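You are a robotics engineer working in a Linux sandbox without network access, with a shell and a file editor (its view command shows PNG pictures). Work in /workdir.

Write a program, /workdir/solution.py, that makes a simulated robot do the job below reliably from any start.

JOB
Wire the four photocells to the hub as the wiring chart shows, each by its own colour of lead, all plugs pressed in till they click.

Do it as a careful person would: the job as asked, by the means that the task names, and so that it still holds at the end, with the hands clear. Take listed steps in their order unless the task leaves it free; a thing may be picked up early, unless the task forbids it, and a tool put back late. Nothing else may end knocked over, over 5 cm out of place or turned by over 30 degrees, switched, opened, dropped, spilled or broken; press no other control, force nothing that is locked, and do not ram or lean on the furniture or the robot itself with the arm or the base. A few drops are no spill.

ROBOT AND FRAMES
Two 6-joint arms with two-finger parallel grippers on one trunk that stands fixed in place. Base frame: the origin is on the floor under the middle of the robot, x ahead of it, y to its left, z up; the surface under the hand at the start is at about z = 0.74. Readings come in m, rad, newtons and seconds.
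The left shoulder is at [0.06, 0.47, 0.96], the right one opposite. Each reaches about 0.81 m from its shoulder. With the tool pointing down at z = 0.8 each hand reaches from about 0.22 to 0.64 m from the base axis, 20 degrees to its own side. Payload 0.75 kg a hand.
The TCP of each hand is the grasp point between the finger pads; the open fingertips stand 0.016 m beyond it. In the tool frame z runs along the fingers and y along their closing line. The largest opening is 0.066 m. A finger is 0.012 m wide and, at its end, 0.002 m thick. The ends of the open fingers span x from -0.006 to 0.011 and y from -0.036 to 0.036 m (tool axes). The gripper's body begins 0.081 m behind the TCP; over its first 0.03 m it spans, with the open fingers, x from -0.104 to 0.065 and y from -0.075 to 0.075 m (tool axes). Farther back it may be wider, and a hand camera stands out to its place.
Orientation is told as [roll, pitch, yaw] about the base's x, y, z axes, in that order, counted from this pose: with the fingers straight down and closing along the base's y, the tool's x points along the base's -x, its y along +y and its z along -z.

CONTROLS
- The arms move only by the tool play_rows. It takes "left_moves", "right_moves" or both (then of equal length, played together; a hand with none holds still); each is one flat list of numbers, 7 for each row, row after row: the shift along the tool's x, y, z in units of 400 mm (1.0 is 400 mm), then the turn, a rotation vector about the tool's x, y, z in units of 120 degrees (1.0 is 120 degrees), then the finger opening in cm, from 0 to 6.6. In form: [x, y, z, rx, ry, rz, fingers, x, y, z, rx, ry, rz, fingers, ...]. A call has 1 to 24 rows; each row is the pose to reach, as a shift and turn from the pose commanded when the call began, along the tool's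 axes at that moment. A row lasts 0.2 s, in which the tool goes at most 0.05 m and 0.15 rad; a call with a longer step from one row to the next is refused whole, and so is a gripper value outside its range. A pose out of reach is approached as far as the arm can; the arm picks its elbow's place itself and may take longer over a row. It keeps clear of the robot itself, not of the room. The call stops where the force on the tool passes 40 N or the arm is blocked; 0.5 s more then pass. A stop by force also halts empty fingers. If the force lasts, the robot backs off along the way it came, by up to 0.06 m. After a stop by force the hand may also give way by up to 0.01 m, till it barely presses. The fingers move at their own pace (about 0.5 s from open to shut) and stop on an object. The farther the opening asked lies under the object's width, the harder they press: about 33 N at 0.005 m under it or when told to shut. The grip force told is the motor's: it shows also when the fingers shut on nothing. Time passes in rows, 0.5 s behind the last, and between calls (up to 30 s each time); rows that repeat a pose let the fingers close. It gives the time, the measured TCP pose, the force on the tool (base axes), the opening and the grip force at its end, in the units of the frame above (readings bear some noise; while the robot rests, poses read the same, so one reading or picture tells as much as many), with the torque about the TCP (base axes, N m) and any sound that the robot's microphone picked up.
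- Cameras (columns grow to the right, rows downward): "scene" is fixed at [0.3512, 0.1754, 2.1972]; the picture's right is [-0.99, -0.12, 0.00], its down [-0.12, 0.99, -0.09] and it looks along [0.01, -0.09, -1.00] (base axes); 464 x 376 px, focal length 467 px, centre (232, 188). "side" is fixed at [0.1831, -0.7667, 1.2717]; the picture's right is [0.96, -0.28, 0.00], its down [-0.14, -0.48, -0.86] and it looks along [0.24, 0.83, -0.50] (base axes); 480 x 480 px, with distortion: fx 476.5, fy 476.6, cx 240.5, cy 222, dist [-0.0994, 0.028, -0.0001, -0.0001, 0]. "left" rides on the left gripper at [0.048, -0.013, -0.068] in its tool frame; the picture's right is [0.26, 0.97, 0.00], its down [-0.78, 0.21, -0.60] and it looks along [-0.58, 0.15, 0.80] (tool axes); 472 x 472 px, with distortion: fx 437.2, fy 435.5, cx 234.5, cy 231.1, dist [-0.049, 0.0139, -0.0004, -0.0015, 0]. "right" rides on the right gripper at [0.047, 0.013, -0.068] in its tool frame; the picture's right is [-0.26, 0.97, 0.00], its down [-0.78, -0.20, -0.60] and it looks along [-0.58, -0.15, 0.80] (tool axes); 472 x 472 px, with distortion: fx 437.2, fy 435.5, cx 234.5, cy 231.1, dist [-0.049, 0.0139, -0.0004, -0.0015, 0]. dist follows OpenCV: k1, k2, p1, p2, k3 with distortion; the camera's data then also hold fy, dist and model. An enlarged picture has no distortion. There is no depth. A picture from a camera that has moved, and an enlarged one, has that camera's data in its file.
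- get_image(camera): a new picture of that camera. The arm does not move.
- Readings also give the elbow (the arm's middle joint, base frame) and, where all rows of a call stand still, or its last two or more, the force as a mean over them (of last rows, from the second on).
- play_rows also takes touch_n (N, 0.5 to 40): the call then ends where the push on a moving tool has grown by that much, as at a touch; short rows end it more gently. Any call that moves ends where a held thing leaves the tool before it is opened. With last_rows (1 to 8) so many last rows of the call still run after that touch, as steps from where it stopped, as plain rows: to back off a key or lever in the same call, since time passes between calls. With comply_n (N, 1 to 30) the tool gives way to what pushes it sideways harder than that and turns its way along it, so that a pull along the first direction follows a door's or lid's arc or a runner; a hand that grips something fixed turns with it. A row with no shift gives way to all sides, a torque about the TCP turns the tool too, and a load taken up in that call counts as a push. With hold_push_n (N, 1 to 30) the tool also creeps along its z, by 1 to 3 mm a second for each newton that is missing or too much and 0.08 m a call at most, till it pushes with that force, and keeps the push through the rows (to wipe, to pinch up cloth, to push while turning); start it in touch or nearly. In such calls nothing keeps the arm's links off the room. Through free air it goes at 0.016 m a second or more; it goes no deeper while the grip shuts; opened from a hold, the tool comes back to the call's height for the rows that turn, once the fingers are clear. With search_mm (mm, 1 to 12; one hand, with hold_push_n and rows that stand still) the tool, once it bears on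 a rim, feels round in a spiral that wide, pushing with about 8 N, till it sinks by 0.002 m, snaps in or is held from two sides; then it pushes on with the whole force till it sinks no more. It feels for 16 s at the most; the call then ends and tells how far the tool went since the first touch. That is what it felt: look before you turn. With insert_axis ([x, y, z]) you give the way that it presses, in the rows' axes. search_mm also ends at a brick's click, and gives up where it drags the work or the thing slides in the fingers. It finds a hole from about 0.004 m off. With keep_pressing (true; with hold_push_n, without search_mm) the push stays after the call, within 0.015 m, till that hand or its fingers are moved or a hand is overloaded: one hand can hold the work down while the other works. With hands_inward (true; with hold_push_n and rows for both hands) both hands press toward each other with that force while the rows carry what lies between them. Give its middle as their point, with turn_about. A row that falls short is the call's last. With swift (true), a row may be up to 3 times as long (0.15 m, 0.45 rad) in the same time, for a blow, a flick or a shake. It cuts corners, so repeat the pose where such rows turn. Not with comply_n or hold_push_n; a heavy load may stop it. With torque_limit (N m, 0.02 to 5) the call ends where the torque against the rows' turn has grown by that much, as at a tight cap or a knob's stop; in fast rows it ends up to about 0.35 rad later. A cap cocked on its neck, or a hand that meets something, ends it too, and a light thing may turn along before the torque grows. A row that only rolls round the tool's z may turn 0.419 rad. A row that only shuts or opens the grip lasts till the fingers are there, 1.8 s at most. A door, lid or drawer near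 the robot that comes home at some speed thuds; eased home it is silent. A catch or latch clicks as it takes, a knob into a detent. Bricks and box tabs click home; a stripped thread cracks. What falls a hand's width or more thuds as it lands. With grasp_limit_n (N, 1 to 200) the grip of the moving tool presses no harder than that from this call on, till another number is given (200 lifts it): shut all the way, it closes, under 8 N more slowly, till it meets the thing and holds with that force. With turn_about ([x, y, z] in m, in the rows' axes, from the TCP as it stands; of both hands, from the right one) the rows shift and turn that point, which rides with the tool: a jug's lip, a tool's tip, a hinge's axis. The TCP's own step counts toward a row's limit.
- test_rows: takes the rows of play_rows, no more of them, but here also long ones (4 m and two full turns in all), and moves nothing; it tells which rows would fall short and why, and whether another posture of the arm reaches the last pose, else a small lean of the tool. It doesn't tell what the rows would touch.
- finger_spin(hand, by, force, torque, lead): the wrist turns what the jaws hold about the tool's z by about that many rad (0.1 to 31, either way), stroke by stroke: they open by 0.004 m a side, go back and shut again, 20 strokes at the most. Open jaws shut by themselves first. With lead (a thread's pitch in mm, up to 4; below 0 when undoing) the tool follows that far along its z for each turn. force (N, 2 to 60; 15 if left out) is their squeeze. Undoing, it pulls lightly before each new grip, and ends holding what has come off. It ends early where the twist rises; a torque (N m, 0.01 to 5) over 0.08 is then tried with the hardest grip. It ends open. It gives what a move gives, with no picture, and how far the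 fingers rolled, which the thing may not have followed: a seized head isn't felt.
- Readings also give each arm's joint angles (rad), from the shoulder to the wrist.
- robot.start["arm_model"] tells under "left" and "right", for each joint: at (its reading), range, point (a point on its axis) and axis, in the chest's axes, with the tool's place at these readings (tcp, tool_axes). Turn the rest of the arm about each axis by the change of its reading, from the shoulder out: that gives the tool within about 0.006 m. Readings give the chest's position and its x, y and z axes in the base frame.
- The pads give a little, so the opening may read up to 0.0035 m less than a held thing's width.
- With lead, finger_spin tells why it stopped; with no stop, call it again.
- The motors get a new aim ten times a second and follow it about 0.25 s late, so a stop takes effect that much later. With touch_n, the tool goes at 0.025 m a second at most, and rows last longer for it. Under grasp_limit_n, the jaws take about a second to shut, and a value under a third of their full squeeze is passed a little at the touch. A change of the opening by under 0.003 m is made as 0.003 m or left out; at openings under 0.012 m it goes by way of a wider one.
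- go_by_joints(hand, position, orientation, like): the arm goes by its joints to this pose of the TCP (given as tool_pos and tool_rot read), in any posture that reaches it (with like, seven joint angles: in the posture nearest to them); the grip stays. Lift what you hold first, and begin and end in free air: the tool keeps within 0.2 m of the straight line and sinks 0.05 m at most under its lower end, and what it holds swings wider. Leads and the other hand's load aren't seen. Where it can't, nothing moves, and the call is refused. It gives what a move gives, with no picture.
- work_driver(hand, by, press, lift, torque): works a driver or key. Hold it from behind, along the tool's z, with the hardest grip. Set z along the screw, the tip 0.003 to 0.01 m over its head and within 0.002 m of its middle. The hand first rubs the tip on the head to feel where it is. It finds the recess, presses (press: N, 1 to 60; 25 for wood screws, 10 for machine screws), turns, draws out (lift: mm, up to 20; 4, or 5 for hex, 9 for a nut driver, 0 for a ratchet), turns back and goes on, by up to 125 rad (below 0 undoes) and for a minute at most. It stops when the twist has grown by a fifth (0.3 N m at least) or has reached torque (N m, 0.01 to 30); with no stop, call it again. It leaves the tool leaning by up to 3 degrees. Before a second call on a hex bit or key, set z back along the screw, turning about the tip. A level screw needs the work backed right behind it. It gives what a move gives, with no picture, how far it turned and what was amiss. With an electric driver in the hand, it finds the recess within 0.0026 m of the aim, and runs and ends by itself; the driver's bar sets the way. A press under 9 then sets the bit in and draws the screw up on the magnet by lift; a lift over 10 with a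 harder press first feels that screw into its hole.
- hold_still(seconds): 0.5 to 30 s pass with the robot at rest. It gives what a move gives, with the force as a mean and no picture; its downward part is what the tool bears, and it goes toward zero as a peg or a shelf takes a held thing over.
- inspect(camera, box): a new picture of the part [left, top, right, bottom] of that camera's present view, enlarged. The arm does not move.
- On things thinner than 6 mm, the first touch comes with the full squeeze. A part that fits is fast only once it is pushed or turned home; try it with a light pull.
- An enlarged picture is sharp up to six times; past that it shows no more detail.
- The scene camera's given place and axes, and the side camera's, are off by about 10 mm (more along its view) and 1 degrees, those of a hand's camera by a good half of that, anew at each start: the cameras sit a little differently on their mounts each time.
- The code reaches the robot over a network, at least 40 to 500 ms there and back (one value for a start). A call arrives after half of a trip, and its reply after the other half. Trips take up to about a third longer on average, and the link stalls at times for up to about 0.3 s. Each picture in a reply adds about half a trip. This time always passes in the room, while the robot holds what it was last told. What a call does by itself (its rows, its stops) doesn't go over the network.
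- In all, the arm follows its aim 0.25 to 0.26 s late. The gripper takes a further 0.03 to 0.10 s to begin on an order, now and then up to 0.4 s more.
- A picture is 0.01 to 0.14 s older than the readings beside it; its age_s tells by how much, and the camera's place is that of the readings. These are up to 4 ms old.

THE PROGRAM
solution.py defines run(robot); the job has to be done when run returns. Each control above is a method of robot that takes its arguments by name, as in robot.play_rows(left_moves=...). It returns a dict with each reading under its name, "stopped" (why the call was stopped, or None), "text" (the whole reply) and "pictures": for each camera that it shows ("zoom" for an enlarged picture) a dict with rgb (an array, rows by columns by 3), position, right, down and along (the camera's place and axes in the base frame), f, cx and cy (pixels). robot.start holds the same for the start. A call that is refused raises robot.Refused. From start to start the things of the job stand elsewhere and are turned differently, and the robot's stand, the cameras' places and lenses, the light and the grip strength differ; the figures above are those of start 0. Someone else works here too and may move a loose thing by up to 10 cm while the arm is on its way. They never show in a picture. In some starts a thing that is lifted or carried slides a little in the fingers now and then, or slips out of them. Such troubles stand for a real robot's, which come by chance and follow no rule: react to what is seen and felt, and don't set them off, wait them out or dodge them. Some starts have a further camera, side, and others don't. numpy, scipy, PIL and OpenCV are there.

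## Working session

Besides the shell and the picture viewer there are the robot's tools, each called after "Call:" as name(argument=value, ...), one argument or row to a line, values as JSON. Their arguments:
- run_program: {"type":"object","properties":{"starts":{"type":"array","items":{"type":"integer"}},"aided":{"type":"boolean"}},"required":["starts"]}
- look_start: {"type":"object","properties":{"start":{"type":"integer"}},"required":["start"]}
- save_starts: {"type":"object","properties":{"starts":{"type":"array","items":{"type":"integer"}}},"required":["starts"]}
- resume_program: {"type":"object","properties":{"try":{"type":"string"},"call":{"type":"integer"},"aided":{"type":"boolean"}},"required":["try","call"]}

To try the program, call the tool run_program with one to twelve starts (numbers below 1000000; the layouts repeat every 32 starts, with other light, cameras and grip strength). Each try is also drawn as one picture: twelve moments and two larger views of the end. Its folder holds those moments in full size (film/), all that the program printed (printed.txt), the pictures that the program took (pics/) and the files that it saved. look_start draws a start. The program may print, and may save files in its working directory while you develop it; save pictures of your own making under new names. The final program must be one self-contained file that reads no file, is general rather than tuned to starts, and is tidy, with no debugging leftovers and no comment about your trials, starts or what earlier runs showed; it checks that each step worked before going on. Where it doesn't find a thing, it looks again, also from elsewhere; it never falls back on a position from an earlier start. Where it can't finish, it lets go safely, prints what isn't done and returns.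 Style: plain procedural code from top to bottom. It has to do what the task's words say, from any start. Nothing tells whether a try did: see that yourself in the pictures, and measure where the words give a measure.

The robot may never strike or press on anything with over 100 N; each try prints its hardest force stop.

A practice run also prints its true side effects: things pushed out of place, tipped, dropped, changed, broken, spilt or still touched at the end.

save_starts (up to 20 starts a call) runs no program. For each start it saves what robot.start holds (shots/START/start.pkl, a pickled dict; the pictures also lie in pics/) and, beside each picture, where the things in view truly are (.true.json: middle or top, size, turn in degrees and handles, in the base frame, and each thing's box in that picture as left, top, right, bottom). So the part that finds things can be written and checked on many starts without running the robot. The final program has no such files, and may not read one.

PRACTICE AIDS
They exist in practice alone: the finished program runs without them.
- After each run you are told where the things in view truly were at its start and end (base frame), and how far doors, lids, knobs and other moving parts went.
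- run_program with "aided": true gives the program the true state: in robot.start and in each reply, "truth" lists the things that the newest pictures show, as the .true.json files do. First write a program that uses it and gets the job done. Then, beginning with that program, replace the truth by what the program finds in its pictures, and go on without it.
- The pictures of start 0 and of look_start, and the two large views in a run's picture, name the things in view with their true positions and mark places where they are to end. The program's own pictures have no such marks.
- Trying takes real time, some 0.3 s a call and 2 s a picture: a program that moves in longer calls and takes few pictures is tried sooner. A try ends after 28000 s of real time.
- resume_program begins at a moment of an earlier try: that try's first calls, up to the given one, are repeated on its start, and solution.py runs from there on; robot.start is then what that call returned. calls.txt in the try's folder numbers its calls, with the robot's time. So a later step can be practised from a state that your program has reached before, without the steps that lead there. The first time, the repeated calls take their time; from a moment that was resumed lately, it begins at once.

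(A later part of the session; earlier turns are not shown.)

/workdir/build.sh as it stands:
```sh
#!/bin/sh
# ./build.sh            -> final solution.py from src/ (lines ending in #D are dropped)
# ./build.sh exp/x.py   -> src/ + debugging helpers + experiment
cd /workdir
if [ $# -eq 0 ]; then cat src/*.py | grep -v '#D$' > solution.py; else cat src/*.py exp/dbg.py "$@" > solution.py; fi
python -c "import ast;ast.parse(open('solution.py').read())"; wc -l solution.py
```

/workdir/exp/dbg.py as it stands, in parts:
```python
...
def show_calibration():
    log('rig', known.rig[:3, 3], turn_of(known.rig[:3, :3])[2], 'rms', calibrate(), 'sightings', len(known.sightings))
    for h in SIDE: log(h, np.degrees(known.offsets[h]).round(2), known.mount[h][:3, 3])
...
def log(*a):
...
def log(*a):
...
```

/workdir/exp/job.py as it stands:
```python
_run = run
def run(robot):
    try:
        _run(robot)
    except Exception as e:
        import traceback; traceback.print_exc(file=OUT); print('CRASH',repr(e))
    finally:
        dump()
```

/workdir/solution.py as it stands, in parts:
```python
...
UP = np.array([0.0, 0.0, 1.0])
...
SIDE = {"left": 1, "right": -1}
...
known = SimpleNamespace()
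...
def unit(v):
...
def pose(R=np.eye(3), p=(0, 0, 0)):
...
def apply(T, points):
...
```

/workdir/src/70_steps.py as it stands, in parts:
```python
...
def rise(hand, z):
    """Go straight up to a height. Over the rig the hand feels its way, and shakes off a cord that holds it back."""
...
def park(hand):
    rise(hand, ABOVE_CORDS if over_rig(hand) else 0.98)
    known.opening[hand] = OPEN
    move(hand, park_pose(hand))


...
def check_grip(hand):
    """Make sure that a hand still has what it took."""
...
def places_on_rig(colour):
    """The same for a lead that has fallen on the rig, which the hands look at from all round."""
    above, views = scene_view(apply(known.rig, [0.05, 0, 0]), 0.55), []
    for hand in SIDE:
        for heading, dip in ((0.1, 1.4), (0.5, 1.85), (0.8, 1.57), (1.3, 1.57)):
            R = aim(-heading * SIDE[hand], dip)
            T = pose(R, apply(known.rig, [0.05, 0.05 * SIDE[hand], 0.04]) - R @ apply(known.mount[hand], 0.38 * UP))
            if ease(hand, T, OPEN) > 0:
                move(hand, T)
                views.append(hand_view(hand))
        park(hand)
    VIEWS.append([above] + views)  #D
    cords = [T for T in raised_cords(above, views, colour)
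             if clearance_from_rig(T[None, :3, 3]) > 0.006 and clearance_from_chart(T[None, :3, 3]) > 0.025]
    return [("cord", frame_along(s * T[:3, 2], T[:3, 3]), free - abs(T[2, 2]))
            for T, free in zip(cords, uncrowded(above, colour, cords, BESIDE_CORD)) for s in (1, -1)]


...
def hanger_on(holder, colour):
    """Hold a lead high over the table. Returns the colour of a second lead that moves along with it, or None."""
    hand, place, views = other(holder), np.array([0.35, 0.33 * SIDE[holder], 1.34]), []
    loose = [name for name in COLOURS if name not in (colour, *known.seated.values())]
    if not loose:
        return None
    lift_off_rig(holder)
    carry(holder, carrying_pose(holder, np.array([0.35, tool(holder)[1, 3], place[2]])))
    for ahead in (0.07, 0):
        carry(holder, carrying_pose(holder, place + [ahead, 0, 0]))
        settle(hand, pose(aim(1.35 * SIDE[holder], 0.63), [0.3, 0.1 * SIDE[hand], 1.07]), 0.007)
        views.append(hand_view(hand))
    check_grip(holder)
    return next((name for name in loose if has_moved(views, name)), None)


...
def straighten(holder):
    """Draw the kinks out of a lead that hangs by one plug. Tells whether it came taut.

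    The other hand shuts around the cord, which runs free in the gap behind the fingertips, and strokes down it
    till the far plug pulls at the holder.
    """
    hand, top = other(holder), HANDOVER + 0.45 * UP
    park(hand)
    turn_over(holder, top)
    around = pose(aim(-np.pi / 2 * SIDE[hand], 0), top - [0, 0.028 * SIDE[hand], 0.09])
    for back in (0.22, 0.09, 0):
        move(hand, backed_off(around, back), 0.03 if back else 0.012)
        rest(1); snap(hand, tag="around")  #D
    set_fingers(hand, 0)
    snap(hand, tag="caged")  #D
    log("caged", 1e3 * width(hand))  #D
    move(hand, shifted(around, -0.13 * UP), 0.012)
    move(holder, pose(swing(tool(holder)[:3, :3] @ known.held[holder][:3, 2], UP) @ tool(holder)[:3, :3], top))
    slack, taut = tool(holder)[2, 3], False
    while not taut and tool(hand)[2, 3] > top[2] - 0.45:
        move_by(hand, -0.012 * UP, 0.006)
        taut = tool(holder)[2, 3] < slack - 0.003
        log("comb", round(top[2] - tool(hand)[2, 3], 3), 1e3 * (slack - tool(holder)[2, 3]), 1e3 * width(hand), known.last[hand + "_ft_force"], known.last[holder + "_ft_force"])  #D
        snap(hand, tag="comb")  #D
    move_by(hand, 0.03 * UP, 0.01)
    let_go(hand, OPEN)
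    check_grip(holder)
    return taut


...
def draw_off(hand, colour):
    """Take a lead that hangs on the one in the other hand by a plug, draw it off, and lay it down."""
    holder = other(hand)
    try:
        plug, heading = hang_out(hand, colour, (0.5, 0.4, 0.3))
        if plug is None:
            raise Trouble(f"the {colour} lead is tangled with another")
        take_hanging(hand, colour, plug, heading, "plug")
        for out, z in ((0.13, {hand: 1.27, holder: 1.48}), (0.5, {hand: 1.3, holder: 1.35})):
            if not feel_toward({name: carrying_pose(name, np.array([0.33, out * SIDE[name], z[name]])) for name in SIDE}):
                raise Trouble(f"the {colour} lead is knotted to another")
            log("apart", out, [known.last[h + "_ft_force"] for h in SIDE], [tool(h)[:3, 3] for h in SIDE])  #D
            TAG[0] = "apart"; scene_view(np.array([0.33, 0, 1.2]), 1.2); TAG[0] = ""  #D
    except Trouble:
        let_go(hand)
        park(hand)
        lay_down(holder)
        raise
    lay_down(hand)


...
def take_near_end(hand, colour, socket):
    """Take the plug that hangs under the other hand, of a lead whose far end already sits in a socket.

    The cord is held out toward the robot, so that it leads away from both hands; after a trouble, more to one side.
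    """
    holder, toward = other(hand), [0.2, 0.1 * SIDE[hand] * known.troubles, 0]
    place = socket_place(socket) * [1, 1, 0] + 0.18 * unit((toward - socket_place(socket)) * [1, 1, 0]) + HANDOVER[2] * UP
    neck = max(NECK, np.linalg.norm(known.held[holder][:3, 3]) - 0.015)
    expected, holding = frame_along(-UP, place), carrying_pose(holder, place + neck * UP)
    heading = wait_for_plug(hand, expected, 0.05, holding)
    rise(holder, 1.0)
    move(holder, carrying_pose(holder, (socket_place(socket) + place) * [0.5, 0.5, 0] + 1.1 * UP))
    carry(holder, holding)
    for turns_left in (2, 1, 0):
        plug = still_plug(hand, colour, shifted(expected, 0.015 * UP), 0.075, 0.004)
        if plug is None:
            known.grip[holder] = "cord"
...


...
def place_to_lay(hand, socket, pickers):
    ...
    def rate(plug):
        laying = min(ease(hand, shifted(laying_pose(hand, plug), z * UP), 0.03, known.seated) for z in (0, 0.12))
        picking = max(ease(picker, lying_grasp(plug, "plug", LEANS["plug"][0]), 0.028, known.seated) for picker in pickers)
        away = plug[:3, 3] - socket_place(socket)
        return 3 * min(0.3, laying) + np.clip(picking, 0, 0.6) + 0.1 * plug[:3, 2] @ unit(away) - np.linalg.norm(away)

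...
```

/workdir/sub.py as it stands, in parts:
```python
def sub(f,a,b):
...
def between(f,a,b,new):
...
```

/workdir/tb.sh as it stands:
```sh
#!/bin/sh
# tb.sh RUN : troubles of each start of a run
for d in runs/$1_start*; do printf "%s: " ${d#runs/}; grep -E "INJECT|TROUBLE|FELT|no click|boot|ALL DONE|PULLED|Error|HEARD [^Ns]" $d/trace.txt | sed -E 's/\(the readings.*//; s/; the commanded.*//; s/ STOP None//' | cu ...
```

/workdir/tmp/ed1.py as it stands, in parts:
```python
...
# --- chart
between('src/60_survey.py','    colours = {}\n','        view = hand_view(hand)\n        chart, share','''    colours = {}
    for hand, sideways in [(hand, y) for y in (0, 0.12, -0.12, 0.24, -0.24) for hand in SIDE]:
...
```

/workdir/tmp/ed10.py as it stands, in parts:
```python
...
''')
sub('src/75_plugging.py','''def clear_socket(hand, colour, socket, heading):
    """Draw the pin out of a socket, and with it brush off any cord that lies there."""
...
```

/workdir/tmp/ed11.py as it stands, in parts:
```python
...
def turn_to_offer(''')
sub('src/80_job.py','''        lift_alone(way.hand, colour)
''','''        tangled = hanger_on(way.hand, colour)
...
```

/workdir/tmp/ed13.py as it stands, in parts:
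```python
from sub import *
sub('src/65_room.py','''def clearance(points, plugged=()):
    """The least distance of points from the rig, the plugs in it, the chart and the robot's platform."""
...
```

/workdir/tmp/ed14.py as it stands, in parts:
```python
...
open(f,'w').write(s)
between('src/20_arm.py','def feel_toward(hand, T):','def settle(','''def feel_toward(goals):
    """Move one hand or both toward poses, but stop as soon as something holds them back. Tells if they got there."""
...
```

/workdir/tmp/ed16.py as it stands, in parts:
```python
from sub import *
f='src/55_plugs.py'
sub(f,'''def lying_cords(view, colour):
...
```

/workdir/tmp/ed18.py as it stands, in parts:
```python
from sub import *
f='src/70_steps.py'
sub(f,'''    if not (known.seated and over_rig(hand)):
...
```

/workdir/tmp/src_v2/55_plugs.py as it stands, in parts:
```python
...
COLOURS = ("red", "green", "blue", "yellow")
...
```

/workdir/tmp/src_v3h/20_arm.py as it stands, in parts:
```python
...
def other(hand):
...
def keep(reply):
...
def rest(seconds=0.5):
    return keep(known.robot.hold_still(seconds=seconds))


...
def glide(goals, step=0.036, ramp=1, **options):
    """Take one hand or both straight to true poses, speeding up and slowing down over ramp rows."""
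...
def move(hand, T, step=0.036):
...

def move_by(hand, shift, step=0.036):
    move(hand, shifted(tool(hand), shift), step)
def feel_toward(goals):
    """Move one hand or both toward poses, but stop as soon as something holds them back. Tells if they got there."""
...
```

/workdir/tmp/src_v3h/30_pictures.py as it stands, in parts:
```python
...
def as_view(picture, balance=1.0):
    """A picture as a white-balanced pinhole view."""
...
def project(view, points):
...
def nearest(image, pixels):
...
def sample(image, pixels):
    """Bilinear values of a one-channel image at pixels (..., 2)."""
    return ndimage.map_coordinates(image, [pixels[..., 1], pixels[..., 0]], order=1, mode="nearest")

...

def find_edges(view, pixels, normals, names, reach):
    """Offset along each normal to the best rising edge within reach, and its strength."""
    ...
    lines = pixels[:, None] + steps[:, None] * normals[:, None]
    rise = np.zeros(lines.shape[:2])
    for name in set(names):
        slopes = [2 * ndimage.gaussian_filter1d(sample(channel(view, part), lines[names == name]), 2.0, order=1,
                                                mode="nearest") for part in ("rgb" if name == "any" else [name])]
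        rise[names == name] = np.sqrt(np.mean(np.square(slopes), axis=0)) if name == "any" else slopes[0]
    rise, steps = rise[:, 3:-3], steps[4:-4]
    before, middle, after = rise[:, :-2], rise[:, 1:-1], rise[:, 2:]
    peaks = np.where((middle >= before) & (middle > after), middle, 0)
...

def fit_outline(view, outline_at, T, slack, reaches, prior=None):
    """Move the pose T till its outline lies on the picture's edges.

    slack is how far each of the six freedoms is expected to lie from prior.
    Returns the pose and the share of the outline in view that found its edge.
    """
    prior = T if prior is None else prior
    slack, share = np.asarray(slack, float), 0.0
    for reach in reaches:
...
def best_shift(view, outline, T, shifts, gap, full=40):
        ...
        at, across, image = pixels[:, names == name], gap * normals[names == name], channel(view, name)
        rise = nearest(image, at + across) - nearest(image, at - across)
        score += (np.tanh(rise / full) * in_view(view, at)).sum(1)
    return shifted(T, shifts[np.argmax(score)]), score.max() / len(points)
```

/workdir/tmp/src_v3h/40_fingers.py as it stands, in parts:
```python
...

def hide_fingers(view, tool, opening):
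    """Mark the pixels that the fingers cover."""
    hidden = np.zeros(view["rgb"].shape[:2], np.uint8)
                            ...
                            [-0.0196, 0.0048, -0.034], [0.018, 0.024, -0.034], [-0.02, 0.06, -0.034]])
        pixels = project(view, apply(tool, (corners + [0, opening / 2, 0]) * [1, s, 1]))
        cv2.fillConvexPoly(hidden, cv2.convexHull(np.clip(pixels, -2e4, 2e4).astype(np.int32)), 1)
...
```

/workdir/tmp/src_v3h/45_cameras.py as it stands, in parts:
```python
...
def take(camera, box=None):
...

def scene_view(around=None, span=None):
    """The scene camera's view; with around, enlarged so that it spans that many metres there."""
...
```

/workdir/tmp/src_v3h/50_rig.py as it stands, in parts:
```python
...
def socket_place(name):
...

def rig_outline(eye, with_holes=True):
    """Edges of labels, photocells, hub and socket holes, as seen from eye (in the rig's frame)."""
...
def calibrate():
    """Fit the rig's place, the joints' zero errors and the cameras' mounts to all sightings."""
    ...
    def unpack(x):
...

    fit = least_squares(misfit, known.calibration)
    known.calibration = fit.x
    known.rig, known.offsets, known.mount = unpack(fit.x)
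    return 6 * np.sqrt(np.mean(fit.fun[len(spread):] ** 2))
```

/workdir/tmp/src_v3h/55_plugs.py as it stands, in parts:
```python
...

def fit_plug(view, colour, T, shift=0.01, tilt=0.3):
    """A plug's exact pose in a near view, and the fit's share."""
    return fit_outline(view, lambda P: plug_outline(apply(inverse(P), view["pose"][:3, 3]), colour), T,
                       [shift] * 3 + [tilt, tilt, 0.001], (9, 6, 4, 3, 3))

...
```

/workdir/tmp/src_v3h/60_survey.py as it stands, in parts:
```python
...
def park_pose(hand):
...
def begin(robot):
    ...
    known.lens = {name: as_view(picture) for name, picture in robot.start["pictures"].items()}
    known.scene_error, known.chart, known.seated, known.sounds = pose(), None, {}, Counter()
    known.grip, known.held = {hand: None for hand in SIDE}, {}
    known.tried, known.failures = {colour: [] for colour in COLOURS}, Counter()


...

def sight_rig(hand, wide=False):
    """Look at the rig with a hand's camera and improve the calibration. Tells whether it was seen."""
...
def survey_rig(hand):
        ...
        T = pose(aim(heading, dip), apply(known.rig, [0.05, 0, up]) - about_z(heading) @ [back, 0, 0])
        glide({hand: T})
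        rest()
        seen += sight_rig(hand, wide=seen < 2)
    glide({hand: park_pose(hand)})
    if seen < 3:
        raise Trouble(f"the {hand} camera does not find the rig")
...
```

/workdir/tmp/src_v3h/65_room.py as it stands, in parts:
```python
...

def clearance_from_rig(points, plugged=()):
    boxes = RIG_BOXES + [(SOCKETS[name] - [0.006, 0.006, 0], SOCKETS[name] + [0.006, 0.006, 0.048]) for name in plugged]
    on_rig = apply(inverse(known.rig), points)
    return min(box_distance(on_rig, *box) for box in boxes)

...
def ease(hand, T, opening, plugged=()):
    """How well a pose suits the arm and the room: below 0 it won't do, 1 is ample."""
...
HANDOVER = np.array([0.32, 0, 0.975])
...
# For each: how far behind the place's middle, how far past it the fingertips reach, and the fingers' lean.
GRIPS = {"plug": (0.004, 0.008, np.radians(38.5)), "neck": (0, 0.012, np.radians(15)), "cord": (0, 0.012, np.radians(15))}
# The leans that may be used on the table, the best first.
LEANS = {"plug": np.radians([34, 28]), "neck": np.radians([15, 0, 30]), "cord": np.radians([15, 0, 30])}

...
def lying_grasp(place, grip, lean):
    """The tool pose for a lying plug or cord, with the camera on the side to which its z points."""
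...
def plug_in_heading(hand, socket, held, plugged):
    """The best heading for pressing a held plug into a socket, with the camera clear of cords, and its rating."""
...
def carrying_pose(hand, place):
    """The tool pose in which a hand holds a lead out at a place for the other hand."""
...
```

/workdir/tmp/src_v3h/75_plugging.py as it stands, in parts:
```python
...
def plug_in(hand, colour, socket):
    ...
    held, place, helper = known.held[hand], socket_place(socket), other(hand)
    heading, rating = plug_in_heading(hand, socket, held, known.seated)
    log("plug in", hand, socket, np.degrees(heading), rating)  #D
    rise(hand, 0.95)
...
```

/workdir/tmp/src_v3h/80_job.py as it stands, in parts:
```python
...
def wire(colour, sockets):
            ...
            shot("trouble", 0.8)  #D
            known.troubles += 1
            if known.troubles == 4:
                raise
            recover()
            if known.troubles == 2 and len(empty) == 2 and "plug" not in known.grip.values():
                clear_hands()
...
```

```bash
cd /workdir && export PYTHONPATH=$PYTHONPATH:. && cat > tmp/ed19.py <<'E'
from sub import *
f='src/20_arm.py'
sub(f,'''    return keep(known.robot.hold_still(seconds=seconds))''','''    keep(known.robot.hold_still(seconds=seconds))''')
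sub(f,'def move_by(hand, shift, step=0.036):','def move_by(hand, shift, step):')
f='src/30_pictures.py'
sub(f,'def fit_outline(view, outline_at, T, slack, reaches, prior=None):','def fit_outline(view, outline_at, T, slack, reaches):')
sub(f,'''    slack is how far each of the six freedoms is expected to lie from prior.''','''    slack is how far each of the six freedoms is expected to move.''')
sub(f,'''    prior = T if prior is None else prior
    slack, share = np.asarray(slack, float), 0.0''','''    prior, slack, share = T, np.asarray(slack, float), 0.0''')
s=open(f).read()
i=s.index('def find_edges'); j=s.index('def fit_outline')
s=s[:i]+s[i:j].replace('    rise = np','    slope = np').replace('        slopes = [','        rises = [').replace('rise[names','slope[names').replace('np.square(slopes)','np.square(rises)').replace('else slopes[0]','else rises[0]').replace('rise, steps = rise[','slope, steps = slope[').replace('= rise[:, :-2], rise[:, 1:-1], rise[:, 2:]','= slope[:, :-2], slope[:, 1:-1], slope[:, 2:]').replace('                                                mode="nearest")','                                               mode="nearest")')+s[j:]
s=s.replace('''        rise = nearest(image, at + across) - nearest(image, at - across)
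        score += (np.tanh(rise / full)''','''        contrast = nearest(image, at + across) - nearest(image, at - across)
        score += (np.tanh(contrast / full)''')
open(f,'w').write(s)
f='src/40_fingers.py'
sub(f,'''def hide_fingers(view, tool, opening):
    """Mark the pixels that the fingers cover."""''','''def hide_fingers(view, T, opening):
    """Mark the pixels that the fingers of a tool at pose T cover."""''')
sub(f,'apply(tool, (corners','apply(T, (corners')
f='src/45_cameras.py'
between(f,'def scene_view',None,'''def scene_view(around, span):
    """The scene camera's view of a place, enlarged so that it spans that many metres there."""
    whole, size = known.scene, np.array(known.scene["rgb"].shape[1::-1])
    half = min(0.5 * span * whole["f"] / np.linalg.norm(around - whole["pose"][:3, 3]), size.min() / 2)
    middle = np.clip(project(whole, around), half, size - half)
    view = as_view(take("scene", [*(middle - half), *(middle + half)]), known.balance["scene"])
    view["pose"] = known.scene_error @ view["pose"]
    return view
''')
f='src/50_rig.py'
sub(f,'def rig_outline(eye, with_holes=True):','def rig_outline(eye, with_holes):')
sub(f,'''    fit = least_squares(misfit, known.calibration)
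    known.calibration = fit.x
    known.rig, known.offsets, known.mount = unpack(fit.x)
    return 6 * np.sqrt(np.mean(fit.fun[len(spread):] ** 2))
''','''    known.calibration = least_squares(misfit, known.calibration).x
    known.rig, known.offsets, known.mount = unpack(known.calibration)
''')
sub('exp/dbg.py',"'rms', calibrate(), ","")
f='src/55_plugs.py'
sub(f,'def fit_plug(view, colour, T, shift=0.01, tilt=0.3):','def fit_plug(view, colour, T):')
sub(f,'[shift] * 3 + [tilt, tilt, 0.001]','[0.01, 0.01, 0.01, 0.3, 0.3, 0.001]')
f='src/60_survey.py'
sub(f,'def sight_rig(hand, wide=False):','def sight_rig(hand, wide):')
sub(f,'''    known.scene_error, known.chart, known.seated, known.sounds = pose(), None, {}, Counter()
    known.grip, known.held = {hand: None for hand in SIDE}, {}
    known.tried, known.failures = {colour: [] for colour in COLOURS}, Counter()
''','''    known.scene_error, known.rig, known.chart = pose(), None, None
    known.grip, known.held = {hand: None for hand in SIDE}, {}
    known.seated, known.sounds = {}, Counter()
    known.tried, known.failures, known.troubles = {colour: [] for colour in COLOURS}, Counter(), 0
''')
sub(f,'''        glide({hand: T})
        rest()''','''        move(hand, T)
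        rest()''')
sub(f,'    glide({hand: park_pose(hand)})\n','    move(hand, park_pose(hand))\n')
f='src/65_room.py'
sub(f,'''def clearance_from_rig(points, plugged=()):
''','''def clearance_from_rig(points, plugged=()):
    if known.rig is None:
        return np.inf
''')
sub(f,'''GRIPS = {"plug": (0.004, 0.008, np.radians(38.5)), "neck": (0, 0.012, np.radians(15)), "cord": (0, 0.012, np.radians(15))}''',
'''GRIPS = {"plug": (0.004, 0.008, np.radians(38.5)),
         "neck": (0, 0.012, np.radians(15)),
         "cord": (0, 0.012, np.radians(15))}''')
f='src/70_steps.py'
sub(f,'''            if not feel_toward({name: carrying_pose(name, np.array([0.33, out * SIDE[name], z[name]])) for name in SIDE}):
''','''            goals = {name: carrying_pose(name, np.array([0.33, out * SIDE[name], z[name]])) for name in SIDE}
            if not feel_toward(goals):
''')
sub(f,'''    holder, toward = other(hand), [0.2, 0.1 * SIDE[hand] * known.troubles, 0]
    place = socket_place(socket) * [1, 1, 0] + 0.18 * unit((toward - socket_place(socket)) * [1, 1, 0]) + HANDOVER[2] * UP
''','''    holder, foot = other(hand), socket_place(socket) * [1, 1, 0]
    place = foot + 0.18 * unit([0.2, 0.1 * SIDE[hand] * known.troubles, 0] - foot) + HANDOVER[2] * UP
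''')
sub(f,'(socket_place(socket) + place) * [0.5, 0.5, 0]','(foot + place) * [0.5, 0.5, 0]')
sub(f,'''        picking = max(ease(picker, lying_grasp(plug, "plug", LEANS["plug"][0]), 0.028, known.seated) for picker in pickers)
''','''        grasp = lying_grasp(plug, "plug", LEANS["plug"][0])
        picking = max(ease(picker, grasp, 0.028, known.seated) for picker in pickers)
''')
sub(f,'hangs by one plug. Tells whether it came taut.','hangs by one plug.')
sub(f,'''    check_grip(holder)
    return taut
''','''    check_grip(holder)
''')
f='src/75_plugging.py'
sub(f,'''    heading, rating = plug_in_heading(hand, socket, held, known.seated)
    log("plug in", hand, socket, np.degrees(heading), rating)  #D''','''    heading, _ = plug_in_heading(hand, socket, held, known.seated)
    log("plug in", hand, socket, np.degrees(heading), _)  #D''')
f='src/80_job.py'
sub(f,'''            known.troubles += 1
            if known.troubles == 4:
                raise
''','''            known.troubles += 1
            if known.troubles == 4:
                raise
            print(f"Trying again with the {colour} lead: {trouble}.")
''')
E
python tmp/ed19.py && ./build.sh && python lint.py | grep -v "shadows .* [xyzk]$"; sed -n '/^def find_edges/,/^def fit_outline/p' solution.py
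```

```text
2046 solution.py
{'rig_guess': 2, 'lens': 2}
def find_edges(view, pixels, normals, names, reach):
    """Offset along each normal to the best rising edge within reach, and its strength."""
    steps = np.arange(-reach - 2, reach + 2.1, 0.5)
    lines = pixels[:, None] + steps[:, None] * normals[:, None]
    slope = np.zeros(lines.shape[:2])
    for name in set(names):
        rises = [2 * ndimage.gaussian_filter1d(sample(channel(view, part), lines[names == name]), 2.0, order=1,
                                               mode="nearest") for part in ("rgb" if name == "any" else [name])]
        slope[names == name] = np.sqrt(np.mean(np.square(rises), axis=0)) if name == "any" else rises[0]
    slope, steps = slope[:, 3:-3], steps[4:-4]
    before, middle, after = slope[:, :-2], slope[:, 1:-1], slope[:, 2:]
    peaks = np.where((middle >= before) & (middle > after), middle, 0)
    best = np.arange(len(pixels)), np.argmax(peaks * np.exp(-0.7 * (steps / reach) ** 2), axis=1)
    bend = np.minimum(before[best] - 2 * middle[best] + after[best], -1e-6)
    fine = np.clip(0.25 * (before[best] - after[best]) / bend, -0.5, 0.5)
    return steps[best[1]] + fine, peaks[best]


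def fit_outline(view, outline_at, T, slack, reaches):
```

```bash
cd /workdir && ./build.sh exp/job.py && cp -r src tmp/src_v4a
```

```text
2186 solution.py
```

Call:
run_program(
  starts=[179,164,190,191,166,171,170,184,176,187],
)

```text
start 179: the program ran to its end; ended at 1092 s after 583 calls; force stops 0; side effects: none; picture: runs/057_start179/film.png
truly, at the start (base frame, m): yellow lead middle [0.317, -0.3, 0.744]; yellow plug middle [0.189, -0.305, 0.746], turned -83.0 degrees; yellow plug middle [0.198, -0.346, 0.746], turned -78.0 degrees; green lead middle [0.307, 0.277, 0.743]; green plug middle [0.214, 0.247, 0.746], turned -95.0 degrees; green plug middle [0.21, 0.199, 0.746], turned -95.0 degrees; blue lead middle [0.35, 0.53, 0.743]; blue plug middle [0.222, 0.526, 0.746], turned -77.0 degrees; blue plug middle [0.232, 0.48, 0.746], turned -77.0 degrees; red lead middle [0.392, -0.254, 0.744]; red plug middle [0.298, -0.166, 0.746], turned -122.0 degrees; red plug middle [0.275, -0.208, 0.746], turned -122.0 degrees; wiring chart middle [0.597, 0.048, 0.873], turned -87.0 degrees
truly, at the end (base frame, m): yellow lead middle [0.382, 0.06, 0.838]; yellow plug middle [0.412, 0.19, 0.838], turned -129.0 degrees; yellow plug middle [0.3, 0.023, 0.801], turned 158.0 degrees; green lead middle [0.345, 0.091, 0.862]; green plug middle [0.3, 0.174, 0.801], turned 65.0 degrees; green plug middle [0.412, 0.117, 0.839], turned -112.0 degrees; blue lead middle [0.367, -0.027, 0.826]; blue plug middle [0.3, -0.015, 0.802], turned -47.0 degrees; blue plug middle [0.412, 0.043, 0.838], turned -72.0 degrees; red lead middle [0.389, 0.076, 0.851]; red plug middle [0.412, -0.031, 0.837], turned -92.0 degrees; red plug middle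 [0.299, 0.098, 0.802], turned -139.0 degrees; short belt module middle [0.225, -0.72, 0.747], turned -91.0 degrees; long belt module middle [0.315, -0.735, 0.747], turned -91.0 degrees; long belt module middle [0.135, -0.735, 0.747], turned -88.0 degrees; short belt module middle [0.315, -0.835, 0.747], turned -93.0 degrees
All four photocells are wired; each plug clicked home.

start 164: the program ran to its end; ended at 900 s after 586 calls; force stops 0; side effects: none; picture: runs/057_start164/film.png
truly, at the start (base frame, m): yellow lead middle [0.336, -0.387, 0.743]; yellow plug middle [0.213, -0.423, 0.746], turned -63.0 degrees; yellow plug middle [0.235, -0.466, 0.746], turned -63.0 degrees; green lead middle [0.354, 0.246, 0.743]; green plug middle [0.229, 0.271, 0.746], turned -90.0 degrees; green plug middle [0.228, 0.223, 0.746], turned -90.0 degrees; blue lead middle [0.45, 0.432, 0.743]; blue plug middle [0.328, 0.396, 0.746], turned -63.0 degrees; blue plug middle [0.35, 0.354, 0.746], turned -63.0 degrees; red lead middle [0.406, -0.221, 0.743]; red plug middle [0.278, -0.212, 0.746], turned -83.0 degrees; red plug middle [0.284, -0.26, 0.746], turned -83.0 degrees; wiring chart middle [0.575, 0.061, 0.873], turned -90.0 degrees
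truly, at the end (base frame, m): yellow lead middle [0.335, 0.045, 0.856]; yellow plug middle [0.3, -0.077, 0.802], turned 62.0 degrees; yellow plug middle [0.412, 0.091, 0.838], turned -82.0 degrees; green lead middle [0.37, 0.08, 0.826]; green plug middle [0.301, 0.075, 0.801], turned 27.0 degrees; green plug middle [0.412, 0.017, 0.838], turned -113.0 degrees; blue lead middle [0.355, -0.121, 0.826]; blue plug middle [0.411, -0.057, 0.839], turned 41.0 degrees; blue plug middle [0.3, -0.115, 0.803], turned 180.0 degrees; red lead middle [0.389, -0.024, 0.851]; red plug middle [0.412, -0.13, 0.837], turned -124.0 degrees; red plug middle [0.3, -0.001, 0.802], turned -171.0 degrees; short belt module middle [0.225, -0.82, 0.747], turned -91.0 degrees; long belt module middle [0.315, -0.835, 0.747], turned -91.0 degrees; long belt module middle [0.135, -0.835, 0.747], turned -88.0 degrees
All four photocells are wired; each plug clicked home.

start 190: the program ran to its end; ended at 980 s after 577 calls; force stops 0; side effects: none; picture: runs/057_start190/film.png
truly, at the start (base frame, m): yellow lead middle [0.393, -0.207, 0.745]; yellow plug middle [0.275, -0.257, 0.746], turned -57.0 degrees; yellow plug middle [0.303, -0.297, 0.746], turned -58.0 degrees; green lead middle [0.539, 0.35, 0.743]; green plug middle [0.412, 0.33, 0.746], turned -70.0 degrees; green plug middle [0.428, 0.285, 0.746], turned -70.0 degrees; blue lead middle [0.408, 0.496, 0.743]; blue plug middle [0.28, 0.494, 0.746], turned -78.0 degrees; blue plug middle [0.29, 0.447, 0.746], turned -78.0 degrees; red lead middle [0.405, -0.207, 0.745]; red plug middle [0.312, -0.109, 0.746], turned -129.0 degrees; red plug middle [0.291, -0.165, 0.747], turned -129.0 degrees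; wiring chart middle [0.719, 0.123, 0.873], turned -93.0 degrees
truly, at the end (base frame, m): yellow lead middle [0.405, 0.135, 0.886]; yellow plug middle [0.512, 0.191, 0.838], turned -145.0 degrees; yellow plug middle [0.401, 0.023, 0.802], turned -37.0 degrees; green lead middle [0.472, 0.13, 0.831]; green plug middle [0.512, 0.117, 0.837], turned -107.0 degrees; green plug middle [0.4, 0.174, 0.801], turned 85.0 degrees; blue lead middle [0.437, -0.025, 0.828]; blue plug middle [0.512, 0.043, 0.837], turned 68.0 degrees; blue plug middle [0.4, -0.015, 0.801], turned 44.0 degrees; red lead middle [0.427, 0.058, 0.838]; red plug middle [0.4, 0.099, 0.801], turned 99.0 degrees; red plug middle [0.512, -0.031, 0.838], turned 157.0 degrees; short belt module middle [0.325, -0.72, 0.747], turned -91.0 degrees; long belt module middle [0.235, -0.735, 0.747], turned -88.0 degrees; long belt module middle [0.415, -0.735, 0.747], turned -91.0 degrees; short belt module middle [0.235, -0.835, 0.747], turned -88.0 degrees
All four photocells are wired; each plug clicked home.

start 191: the program ran to its end; ended at 878 s after 564 calls; force stops 0; side effects: none; picture: runs/057_start191/film.png
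truly, at the start (base frame, m): yellow lead middle [0.435, -0.306, 0.745]; yellow plug middle [0.315, -0.354, 0.747], turned -62.0 degrees; yellow plug middle [0.342, -0.395, 0.746], turned -55.0 degrees; green lead middle [0.455, 0.265, 0.743]; green plug middle [0.33, 0.237, 0.746], turned -67.0 degrees; green plug middle [0.348, 0.193, 0.746], turned -67.0 degrees; blue lead middle [0.51, 0.37, 0.743]; blue plug middle [0.387, 0.408, 0.746], turned -96.0 degrees; blue plug middle [0.382, 0.36, 0.746], turned -96.0 degrees; red lead middle [0.379, -0.287, 0.744]; red plug middle [0.269, -0.228, 0.746], turned -113.0 degrees; red plug middle [0.251, -0.269, 0.746], turned -109.0 degrees; wiring chart middle [0.632, -0.051, 0.873], turned -90.0 degrees
truly, at the end (base frame, m): yellow lead middle [0.395, -0.021, 0.927]; yellow plug middle [0.462, 0.091, 0.837], turned -142.0 degrees; yellow plug middle [0.35, -0.077, 0.801], turned -134.0 degrees; green lead middle [0.367, -0.008, 0.841]; green plug middle [0.462, 0.017, 0.837], turned 77.0 degrees; green plug middle [0.35, 0.075, 0.801], turned 129.0 degrees; blue lead middle [0.399, -0.135, 0.829]; blue plug middle [0.351, -0.115, 0.802], turned -128.0 degrees; blue plug middle [0.462, -0.057, 0.837], turned -77.0 degrees; red lead middle [0.46, -0.032, 0.867]; red plug middle [0.462, -0.131, 0.838], turned -13.0 degrees; red plug middle [0.351, -0.001, 0.802], turned 86.0 degrees; short belt module middle [0.275, -0.82, 0.747], turned -91.0 degrees; long belt module middle [0.185, -0.835, 0.747], turned -88.0 degrees; long belt module middle [0.365, -0.835, 0.747], turned -91.0 degrees; long belt module middle [0.275, -0.935, 0.747], turned -93.0 degrees
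All four photocells are wired; each plug clicked home.

start 166: the program ran to its end; ended at 1073 s after 703 calls; force stops 0; side effects: none; picture: runs/057_start166/film.png
truly, at the start (base frame, m): yellow lead middle [0.372, -0.266, 0.743]; yellow plug middle [0.254, -0.316, 0.746], turned -56.0 degrees; yellow plug middle [0.281, -0.356, 0.746], turned -56.0 degrees; green lead middle [0.425, 0.288, 0.745]; green plug middle [0.294, 0.274, 0.746], turned -75.0 degrees; green plug middle [0.318, 0.224, 0.746], turned -75.0 degrees; blue lead middle [0.41, 0.321, 0.744]; blue plug middle [0.312, 0.407, 0.746], turned -121.0 degrees; blue plug middle [0.294, 0.366, 0.746], turned -123.0 degrees; red lead middle [0.396, -0.108, 0.761]; red plug middle [0.278, -0.14, 0.746], turned -67.0 degrees; red plug middle [0.297, -0.184, 0.746], turned -67.0 degrees; wiring chart middle [0.679, -0.053, 0.873], turned -91.0 degrees
truly, at the end (base frame, m): yellow lead middle [0.401, 0.068, 0.868]; yellow plug middle [0.401, -0.027, 0.803], turned 131.0 degrees; yellow plug middle [0.512, 0.141, 0.837], turned 74.0 degrees; green lead middle [0.408, 0.067, 0.836]; green plug middle [0.511, 0.067, 0.838], turned 60.0 degrees; green plug middle [0.399, 0.125, 0.802], turned 93.0 degrees; blue lead middle [0.468, -0.05, 0.83]; blue plug middle [0.4, -0.065, 0.803], turned -54.0 degrees; blue plug middle [0.512, -0.007, 0.837], turned 65.0 degrees; red lead middle [0.502, 0.028, 0.85]; red plug middle [0.401, 0.049, 0.802], turned -128.0 degrees; red plug middle [0.512, -0.081, 0.839], turned -28.0 degrees; short belt module middle [0.325, -0.77, 0.747], turned -91.0 degrees; long belt module middle [0.235, -0.785, 0.747], turned -88.0 degrees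; long belt module middle [0.415, -0.785, 0.747], turned -91.0 degrees; short belt module middle [0.235, -0.885, 0.747], turned -88.0 degrees
All four photocells are wired; each plug clicked home.

start 171: the program ran to its end; ended at 915 s after 581 calls; force stops 0; side effects: none; picture: runs/057_start171/film.png
truly, at the start (base frame, m): yellow lead middle [0.401, -0.279, 0.744]; yellow plug middle [0.277, -0.324, 0.746], turned -60.0 degrees; yellow plug middle [0.308, -0.36, 0.746], turned -63.0 degrees; green lead middle [0.449, 0.364, 0.743]; green plug middle [0.324, 0.336, 0.746], turned -67.0 degrees; green plug middle [0.343, 0.292, 0.746], turned -67.0 degrees; blue lead middle [0.451, 0.473, 0.743]; blue plug middle [0.323, 0.478, 0.746], turned -82.0 degrees; blue plug middle [0.33, 0.431, 0.746], turned -82.0 degrees; red lead middle [0.398, -0.221, 0.745]; red plug middle [0.294, -0.163, 0.746], turned -103.0 degrees; red plug middle [0.27, -0.19, 0.746], turned -109.0 degrees; wiring chart middle [0.65, 0.128, 0.873], turned -96.0 degrees
truly, at the end (base frame, m): yellow lead middle [0.353, 0.08, 0.85]; yellow plug middle [0.35, -0.027, 0.801], turned 54.0 degrees; yellow plug middle [0.462, 0.141, 0.838], turned 139.0 degrees; green lead middle [0.371, 0.045, 0.832]; green plug middle [0.462, 0.067, 0.837], turned 78.0 degrees; green plug middle [0.35, 0.125, 0.801], turned 133.0 degrees; blue lead middle [0.398, -0.076, 0.822]; blue plug middle [0.462, -0.007, 0.837], turned 59.0 degrees; blue plug middle [0.35, -0.065, 0.801], turned 124.0 degrees; red lead middle [0.433, 0.032, 0.843]; red plug middle [0.462, -0.08, 0.838], turned -127.0 degrees; red plug middle [0.35, 0.05, 0.801], turned -95.0 degrees; short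 belt module middle [0.275, -0.77, 0.747], turned -91.0 degrees; long belt module middle [0.365, -0.785, 0.747], turned -91.0 degrees; long belt module middle [0.275, -0.885, 0.747], turned -93.0 degrees; short belt module middle [0.365, -0.885, 0.747], turned -93.0 degrees
All four photocells are wired; each plug clicked home.

start 170: the program ran to its end; ended at 1583 s after 970 calls; force stops 0; side effects: none; picture: runs/057_start170/film.png
truly, at the start (base frame, m): yellow lead middle [0.556, -0.361, 0.744]; yellow plug middle [0.436, -0.369, 0.746], turned -69.0 degrees; yellow plug middle [0.435, -0.418, 0.746], turned -74.0 degrees; green lead middle [0.515, 0.229, 0.743]; green plug middle [0.387, 0.221, 0.746], turned -76.0 degrees; green plug middle [0.399, 0.174, 0.746], turned -76.0 degrees; blue lead middle [0.52, 0.341, 0.743]; blue plug middle [0.393, 0.353, 0.746], turned -85.0 degrees; blue plug middle [0.397, 0.305, 0.746], turned -85.0 degrees; red lead middle [0.531, -0.303, 0.744]; red plug middle [0.41, -0.254, 0.746], turned -106.0 degrees; red plug middle [0.406, -0.304, 0.746], turned -101.0 degrees
truly, at the end (base frame, m): yellow lead middle [0.513, -0.083, 0.837]; yellow plug middle [0.562, 0.041, 0.838], turned -168.0 degrees; yellow plug middle [0.451, -0.128, 0.802], turned 97.0 degrees; green lead middle [0.476, -0.008, 0.886]; green plug middle [0.562, -0.033, 0.837], turned 20.0 degrees; green plug middle [0.45, 0.025, 0.802], turned 37.0 degrees; blue lead middle [0.511, -0.181, 0.83]; blue plug middle [0.45, -0.164, 0.802], turned -77.0 degrees; blue plug middle [0.562, -0.107, 0.837], turned -84.0 degrees; red lead middle [0.56, -0.102, 0.844]; red plug middle [0.562, -0.181, 0.838], turned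 -40.0 degrees; red plug middle [0.451, -0.051, 0.802], turned 38.0 degrees; short belt module middle [0.375, -0.87, 0.747], turned -91.0 degrees
Trying again with the green lead: the green plug does not show between the fingers.
Trying again with the green lead: stopped in row 5 (right hand): the arm was blocked; the commanded pose is now the measured one.
All four photocells are wired; each plug clicked home.

start 184: the program ran to its end; ended at 1062 s after 683 calls; force stops 0; side effects: none; picture: runs/057_start184/film.png
truly, at the start (base frame, m): yellow lead middle [0.598, -0.238, 0.743]; yellow plug middle [0.47, -0.241, 0.746], turned -78.0 degrees; yellow plug middle [0.48, -0.288, 0.746], turned -78.0 degrees; green lead middle [0.51, 0.34, 0.743]; green plug middle [0.382, 0.328, 0.746], turned -74.0 degrees; green plug middle [0.396, 0.282, 0.746], turned -74.0 degrees; blue lead middle [0.546, 0.514, 0.743]; blue plug middle [0.428, 0.464, 0.746], turned -56.0 degrees; blue plug middle [0.455, 0.424, 0.746], turned -56.0 degrees; red lead middle [0.453, -0.188, 0.743]; red plug middle [0.354, -0.123, 0.746], turned -127.0 degrees; red plug middle [0.325, -0.161, 0.746], turned -127.0 degrees; wiring chart middle [0.75, 0.205, 0.873], turned -82.0 degrees
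truly, at the end (base frame, m): yellow lead middle [0.451, 0.12, 0.848]; yellow plug middle [0.451, 0.023, 0.802], turned 100.0 degrees; yellow plug middle [0.561, 0.191, 0.838], turned 73.0 degrees; green lead middle [0.517, 0.199, 0.853]; green plug middle [0.45, 0.175, 0.802], turned 99.0 degrees; green plug middle [0.562, 0.117, 0.837], turned -95.0 degrees; blue lead middle [0.537, 0.0, 0.84]; blue plug middle [0.562, 0.043, 0.838], turned -105.0 degrees; blue plug middle [0.45, -0.014, 0.801], turned 149.0 degrees; red lead middle [0.561, 0.052, 0.853]; red plug middle [0.562, -0.031, 0.837], turned -30.0 degrees; red plug middle [0.451, 0.1, 0.802], turned 71.0 degrees; long belt module middle [0.285, -0.735, 0.747], turned -88.0 degrees; short belt module middle [0.375, -0.72, 0.747], turned -91.0 degrees; long belt module middle [0.465, -0.735, 0.747], turned -91.0 degrees; short belt module middle [0.285, -0.835, 0.747], turned -88.0 degrees
All four photocells are wired; each plug clicked home.

start 176: the program ran to its end; ended at 1131 s after 618 calls; force stops 0; side effects: none; picture: runs/057_start176/film.png
truly, at the start (base frame, m): yellow lead middle [0.424, -0.257, 0.743]; yellow plug middle [0.296, -0.244, 0.746], turned -82.0 degrees; yellow plug middle [0.303, -0.291, 0.746], turned -82.0 degrees; green lead middle [0.59, 0.295, 0.743]; green plug middle [0.473, 0.346, 0.746], turned -103.0 degrees; green plug middle [0.462, 0.3, 0.746], turned -103.0 degrees; blue lead middle [0.59, 0.433, 0.743]; blue plug middle [0.469, 0.474, 0.746], turned -98.0 degrees; blue plug middle [0.463, 0.427, 0.746], turned -98.0 degrees; red lead middle [0.585, -0.179, 0.743]; red plug middle [0.465, -0.167, 0.746], turned -94.0 degrees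; red plug middle [0.461, -0.214, 0.746], turned -94.0 degrees
truly, at the end (base frame, m): yellow lead middle [0.551, 0.067, 0.878]; yellow plug middle [0.562, 0.191, 0.838], turned -160.0 degrees; yellow plug middle [0.451, 0.023, 0.803], turned -99.0 degrees; green lead middle [0.533, 0.121, 0.831]; green plug middle [0.562, 0.117, 0.838], turned -97.0 degrees; green plug middle [0.45, 0.175, 0.801], turned -21.0 degrees; blue lead middle [0.548, -0.02, 0.842]; blue plug middle [0.562, 0.043, 0.837], turned -98.0 degrees; blue plug middle [0.45, -0.015, 0.801], turned -38.0 degrees; red lead middle [0.466, 0.012, 0.846]; red plug middle [0.561, -0.031, 0.838], turned 107.0 degrees; red plug middle [0.45, 0.099, 0.802], turned 45.0 degrees; long belt module middle [0.285, -0.735, 0.747], turned -88.0 degrees; short belt module middle [0.375, -0.72, 0.747], turned -91.0 degrees; long belt module middle [0.465, -0.735, 0.747], turned -91.0 degrees; short belt module middle [0.285, -0.835, 0.747], turned -88.0 degrees
All four photocells are wired; each plug clicked home.

start 187: the program ran to its end; ended at 1110 s after 620 calls; force stops 0; side effects: none; picture: runs/057_start187/film.png
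truly, at the start (base frame, m): yellow lead middle [0.359, -0.451, 0.743]; yellow plug middle [0.248, -0.387, 0.746], turned -109.0 degrees; yellow plug middle [0.233, -0.432, 0.746], turned -109.0 degrees; green lead middle [0.331, 0.163, 0.743]; green plug middle [0.221, 0.228, 0.746], turned -110.0 degrees; green plug middle [0.205, 0.183, 0.746], turned -110.0 degrees; blue lead middle [0.362, 0.31, 0.743]; blue plug middle [0.236, 0.333, 0.746], turned -90.0 degrees; blue plug middle [0.236, 0.285, 0.746], turned -90.0 degrees; red lead middle [0.319, -0.239, 0.743]; red plug middle [0.202, -0.192, 0.746], turned -64.0 degrees; red plug middle [0.223, -0.235, 0.746], turned -64.0 degrees; wiring chart middle [0.627, -0.138, 0.873], turned -93.0 degrees
truly, at the end (base frame, m): yellow lead middle [0.35, -0.01, 0.874]; yellow plug middle [0.351, -0.127, 0.802], turned 39.0 degrees; yellow plug middle [0.462, 0.041, 0.837], turned 63.0 degrees; green lead middle [0.364, -0.055, 0.841]; green plug middle [0.462, -0.033, 0.838], turned 71.0 degrees; green plug middle [0.35, 0.025, 0.801], turned 114.0 degrees; blue lead middle [0.39, -0.182, 0.828]; blue plug middle [0.462, -0.107, 0.837], turned 60.0 degrees; blue plug middle [0.349, -0.165, 0.803], turned 102.0 degrees; red lead middle [0.399, -0.066, 0.896]; red plug middle [0.462, -0.181, 0.838], turned 128.0 degrees; red plug middle [0.35, -0.051, 0.801], turned 82.0 degrees
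All four photocells are wired; each plug clicked home.
```

```bash
cd /workdir; ./tb.sh 057; grep -nE "STEP|TROUBLE|plug in|CLICK|lay|pick l|pick r|hold" runs/057_start170/trace.txt | cut -c1-170
```

```text
057_start164: 900 ALL DONE|
057_start166: 492 no click [ 1.9822 -4.0219 -0.982 ]|527 no click [-0.2617  1.1241 -7.2865]|603 no click [ 1.8435 -2.5222 -1.2457]|618 no click [ 2.2301 -4.4893 -1.3105]|1073 ALL DONE|
057_start170: 322 TROUBLE the green plug does not show between the fingers|438 TROUBLE stopped in row 5 (right hand): the arm was blocked|504 HEARD pop|831 FELT [('right', array([0.4466, 0.0151, 0.941 ]), array([0.453 , 0.0215, 1.06  ]), [0.8, 0.7, -1.1])]|1583 ALL DONE|
057_start171: 915 ALL DONE|
057_start176: 1130 ALL DONE|
057_start179: 1092 ALL DONE|
057_start184: 1018 no click [ 1.5844 -3.4291 -1.0271]|1062 ALL DONE|
057_start187: 1109 ALL DONE|
057_start190: 980 ALL DONE|
057_start191: 878 ALL DONE|
6:84 STEP green ['right'] {'left': None, 'right': None} ['WIDE', 'port 1']
7:84 pick left neck [0.4665 0.1909 0.7425] [-0.9905 -0.1373 -0.    ] 2.0
8:112 pick left neck [0.4663 0.192  0.7425] [-0.9843 -0.1766 -0.    ] 2.0
16:142 STEP green ['right'] {'left': 'neck', 'right': None} ['WIDE', 'port 1']
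38:172 STEP green ['right'] {'left': 'neck', 'right': 'plug'} ['WIDE', 'port 1']
40:172 hold 0.006 0.761
41:172 plug in right WIDE 10.0 0.761
55:206 CLICK WIDE [0. 0.] 0
56:216 STEP green ['left', 'right'] {'left': 'neck', 'right': None} ['port 1']
78:254 STEP green ['left', 'right'] {'left': 'neck', 'right': 'plug'} ['port 1']
80:254 hold 0.002 0.696
81:257 STEP green ['left', 'right'] {'left': 'neck', 'right': None} ['port 1']
108:309 STEP green ['left', 'right'] {'left': 'neck', 'right': 'plug'} ['port 1']
110:309 hold 0.008 0.693
111:318 plug in right port 1 85.0 0.693
114:322 TROUBLE the green plug does not show between the fingers
117:324 STEP green ['left', 'right'] {'left': None, 'right': 'cord'} ['port 1']
118:342 lay [0.3636 0.047  0.7463] [0. 1. 0.]
119:364 STEP green ['left', 'right'] {'left': None, 'right': None} ['port 1']
122:438 TROUBLE stopped in row 5 (right hand): the arm was blocked; the commanded pose is now the measured one
125:453 STEP green ['left', 'right'] {'left': None, 'right': None} ['port 1']
128:507 STEP green ['right'] {'left': None, 'right': 'plug'} ['WIDE', 'port 1']
164:630 STEP green ['right'] {'left': 'neck', 'right': 'plug'} ['WIDE', 'port 1']
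166:653 hold 0.003 0.55
167:656 STEP green ['right'] {'left': 'neck', 'right': None} ['WIDE', 'port 1']
188:694 STEP green ['right'] {'left': 'neck', 'right': 'plug'} ['WIDE', 'port 1']
190:694 hold 0.006 0.594
191:694 plug in right WIDE 10.0 0.594
205:730 CLICK WIDE [0. 0.] 0
206:741 STEP green ['left', 'right'] {'left': 'neck', 'right': None} ['port 1']
233:786 STEP green ['left', 'right'] {'left': 'neck', 'right': 'plug'} ['port 1']
235:786 hold 0.008 0.9
236:795 plug in right port 1 85.0 0.9
248:821 CLICK port 1 [0. 0.] 0
253:855 STEP blue ['right'] {'left': None, 'right': None} ['PUSHER', 'port 6']
254:855 pick left neck [0.4622 0.3599 0.7425] [-0.9964 -0.0852 -0.    ] 2.0
255:867 pick left neck [0.4582 0.3609 0.7425] [-0.9951 -0.0992 -0.    ] 2.0
262:897 STEP blue ['right'] {'left': 'neck', 'right': None} ['PUSHER', 'port 6']
282:929 STEP blue ['right'] {'left': 'neck', 'right': 'plug'} ['PUSHER', 'port 6']
284:929 hold 0.005 0.801
285:929 plug in right PUSHER 0.0 0.801
297:960 CLICK PUSHER [0. 0.] 0
298:970 STEP blue ['right'] {'left': 'neck', 'right': None} ['port 6']
325:1012 STEP blue ['right'] {'left': 'neck', 'right': 'plug'} ['port 6']
327:1012 hold 0.004 0.841
328:1020 plug in right port 6 80.0 0.841
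340:1045 CLICK port 6 [0. 0.] 0
343:1066 STEP red ['right'] {'left': None, 'right': None} ['OUTFEED', 'port 3']
344:1066 pick right plug [ 0.412  -0.255   0.7463] [-0.9397  0.342   0.    ] 1.7
345:1076 pick right plug [ 0.4103 -0.2536  0.7463] [-0.9397  0.342   0.    ] 1.816
351:1135 STEP red ['right'] {'left': None, 'right': 'plug'} ['OUTFEED', 'port 3']
367:1164 STEP red ['right'] {'left': 'neck', 'right': 'plug'} ['OUTFEED', 'port 3']
369:1186 hold 0.004 0.608
370:1186 plug in right OUTFEED 55.0 0.608
383:1217 CLICK OUTFEED [0. 0.] 0
384:1227 STEP red ['left', 'right'] {'left': 'neck', 'right': None} ['port 3']
401:1251 STEP red ['left', 'right'] {'left': 'neck', 'right': 'plug'} ['port 3']
403:1251 hold 0.002 0.548
404:1254 STEP red ['left', 'right'] {'left': 'neck', 'right': None} ['port 3']
421:1277 STEP red ['left', 'right'] {'left': 'neck', 'right': 'plug'} ['port 3']
423:1277 hold 0.002 0.694
424:1280 STEP red ['left', 'right'] {'left': 'neck', 'right': None} ['port 3']
441:1302 STEP red ['left', 'right'] {'left': 'neck', 'right': 'plug'} ['port 3']
443:1302 hold 0.001 0.792
444:1305 STEP red ['left', 'right'] {'left': 'neck', 'right': None} ['port 3']
461:1327 STEP red ['left', 'right'] {'left': 'neck', 'right': 'plug'} ['port 3']
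463:1327 hold 0.007 0.722
464:1336 plug in right port 3 15.0 0.722
476:1366 CLICK port 3 [0. 0.] 0
479:1387 STEP yellow ['left'] {'left': None, 'right': None} ['LANE', 'port 5']
480:1387 pick right neck [ 0.4947 -0.3941  0.7425] [-0.9041 -0.4273 -0.    ] 2.0
481:1395 pick right neck [ 0.4942 -0.3933  0.7425] [-0.8955 -0.445  -0.    ] 2.0
485:1404 STEP yellow ['left'] {'left': None, 'right': 'neck'} ['LANE', 'port 5']
505:1438 STEP yellow ['left'] {'left': 'plug', 'right': 'neck'} ['LANE', 'port 5']
507:1438 hold 0.009 0.704
508:1438 plug in left LANE -70.0 0.704
518:1462 CLICK LANE [0. 0.] 0
519:1473 STEP yellow ['right'] {'left': None, 'right': 'neck'} ['port 5']
520:1481 lay [ 0.3636 -0.079   0.7463] [ 0.7071 -0.7071  0.    ]
521:1495 STEP yellow ['right'] {'left': None, 'right': None} ['port 5']
522:1495 pick right plug [ 0.3724 -0.0651  0.7463] [ 0.866 -0.5    0.   ] 2.086
523:1506 pick right plug [ 0.3712 -0.0657  0.7463] [ 0.866 -0.5    0.   ] 2.1
527:1522 STEP yellow ['right'] {'left': None, 'right': 'plug'} ['port 5']
529:1522 hold 0.007 0.772
530:1522 plug in right port 5 -20.0 0.772
542:1554 CLICK port 5 [0. 0.] 0
```

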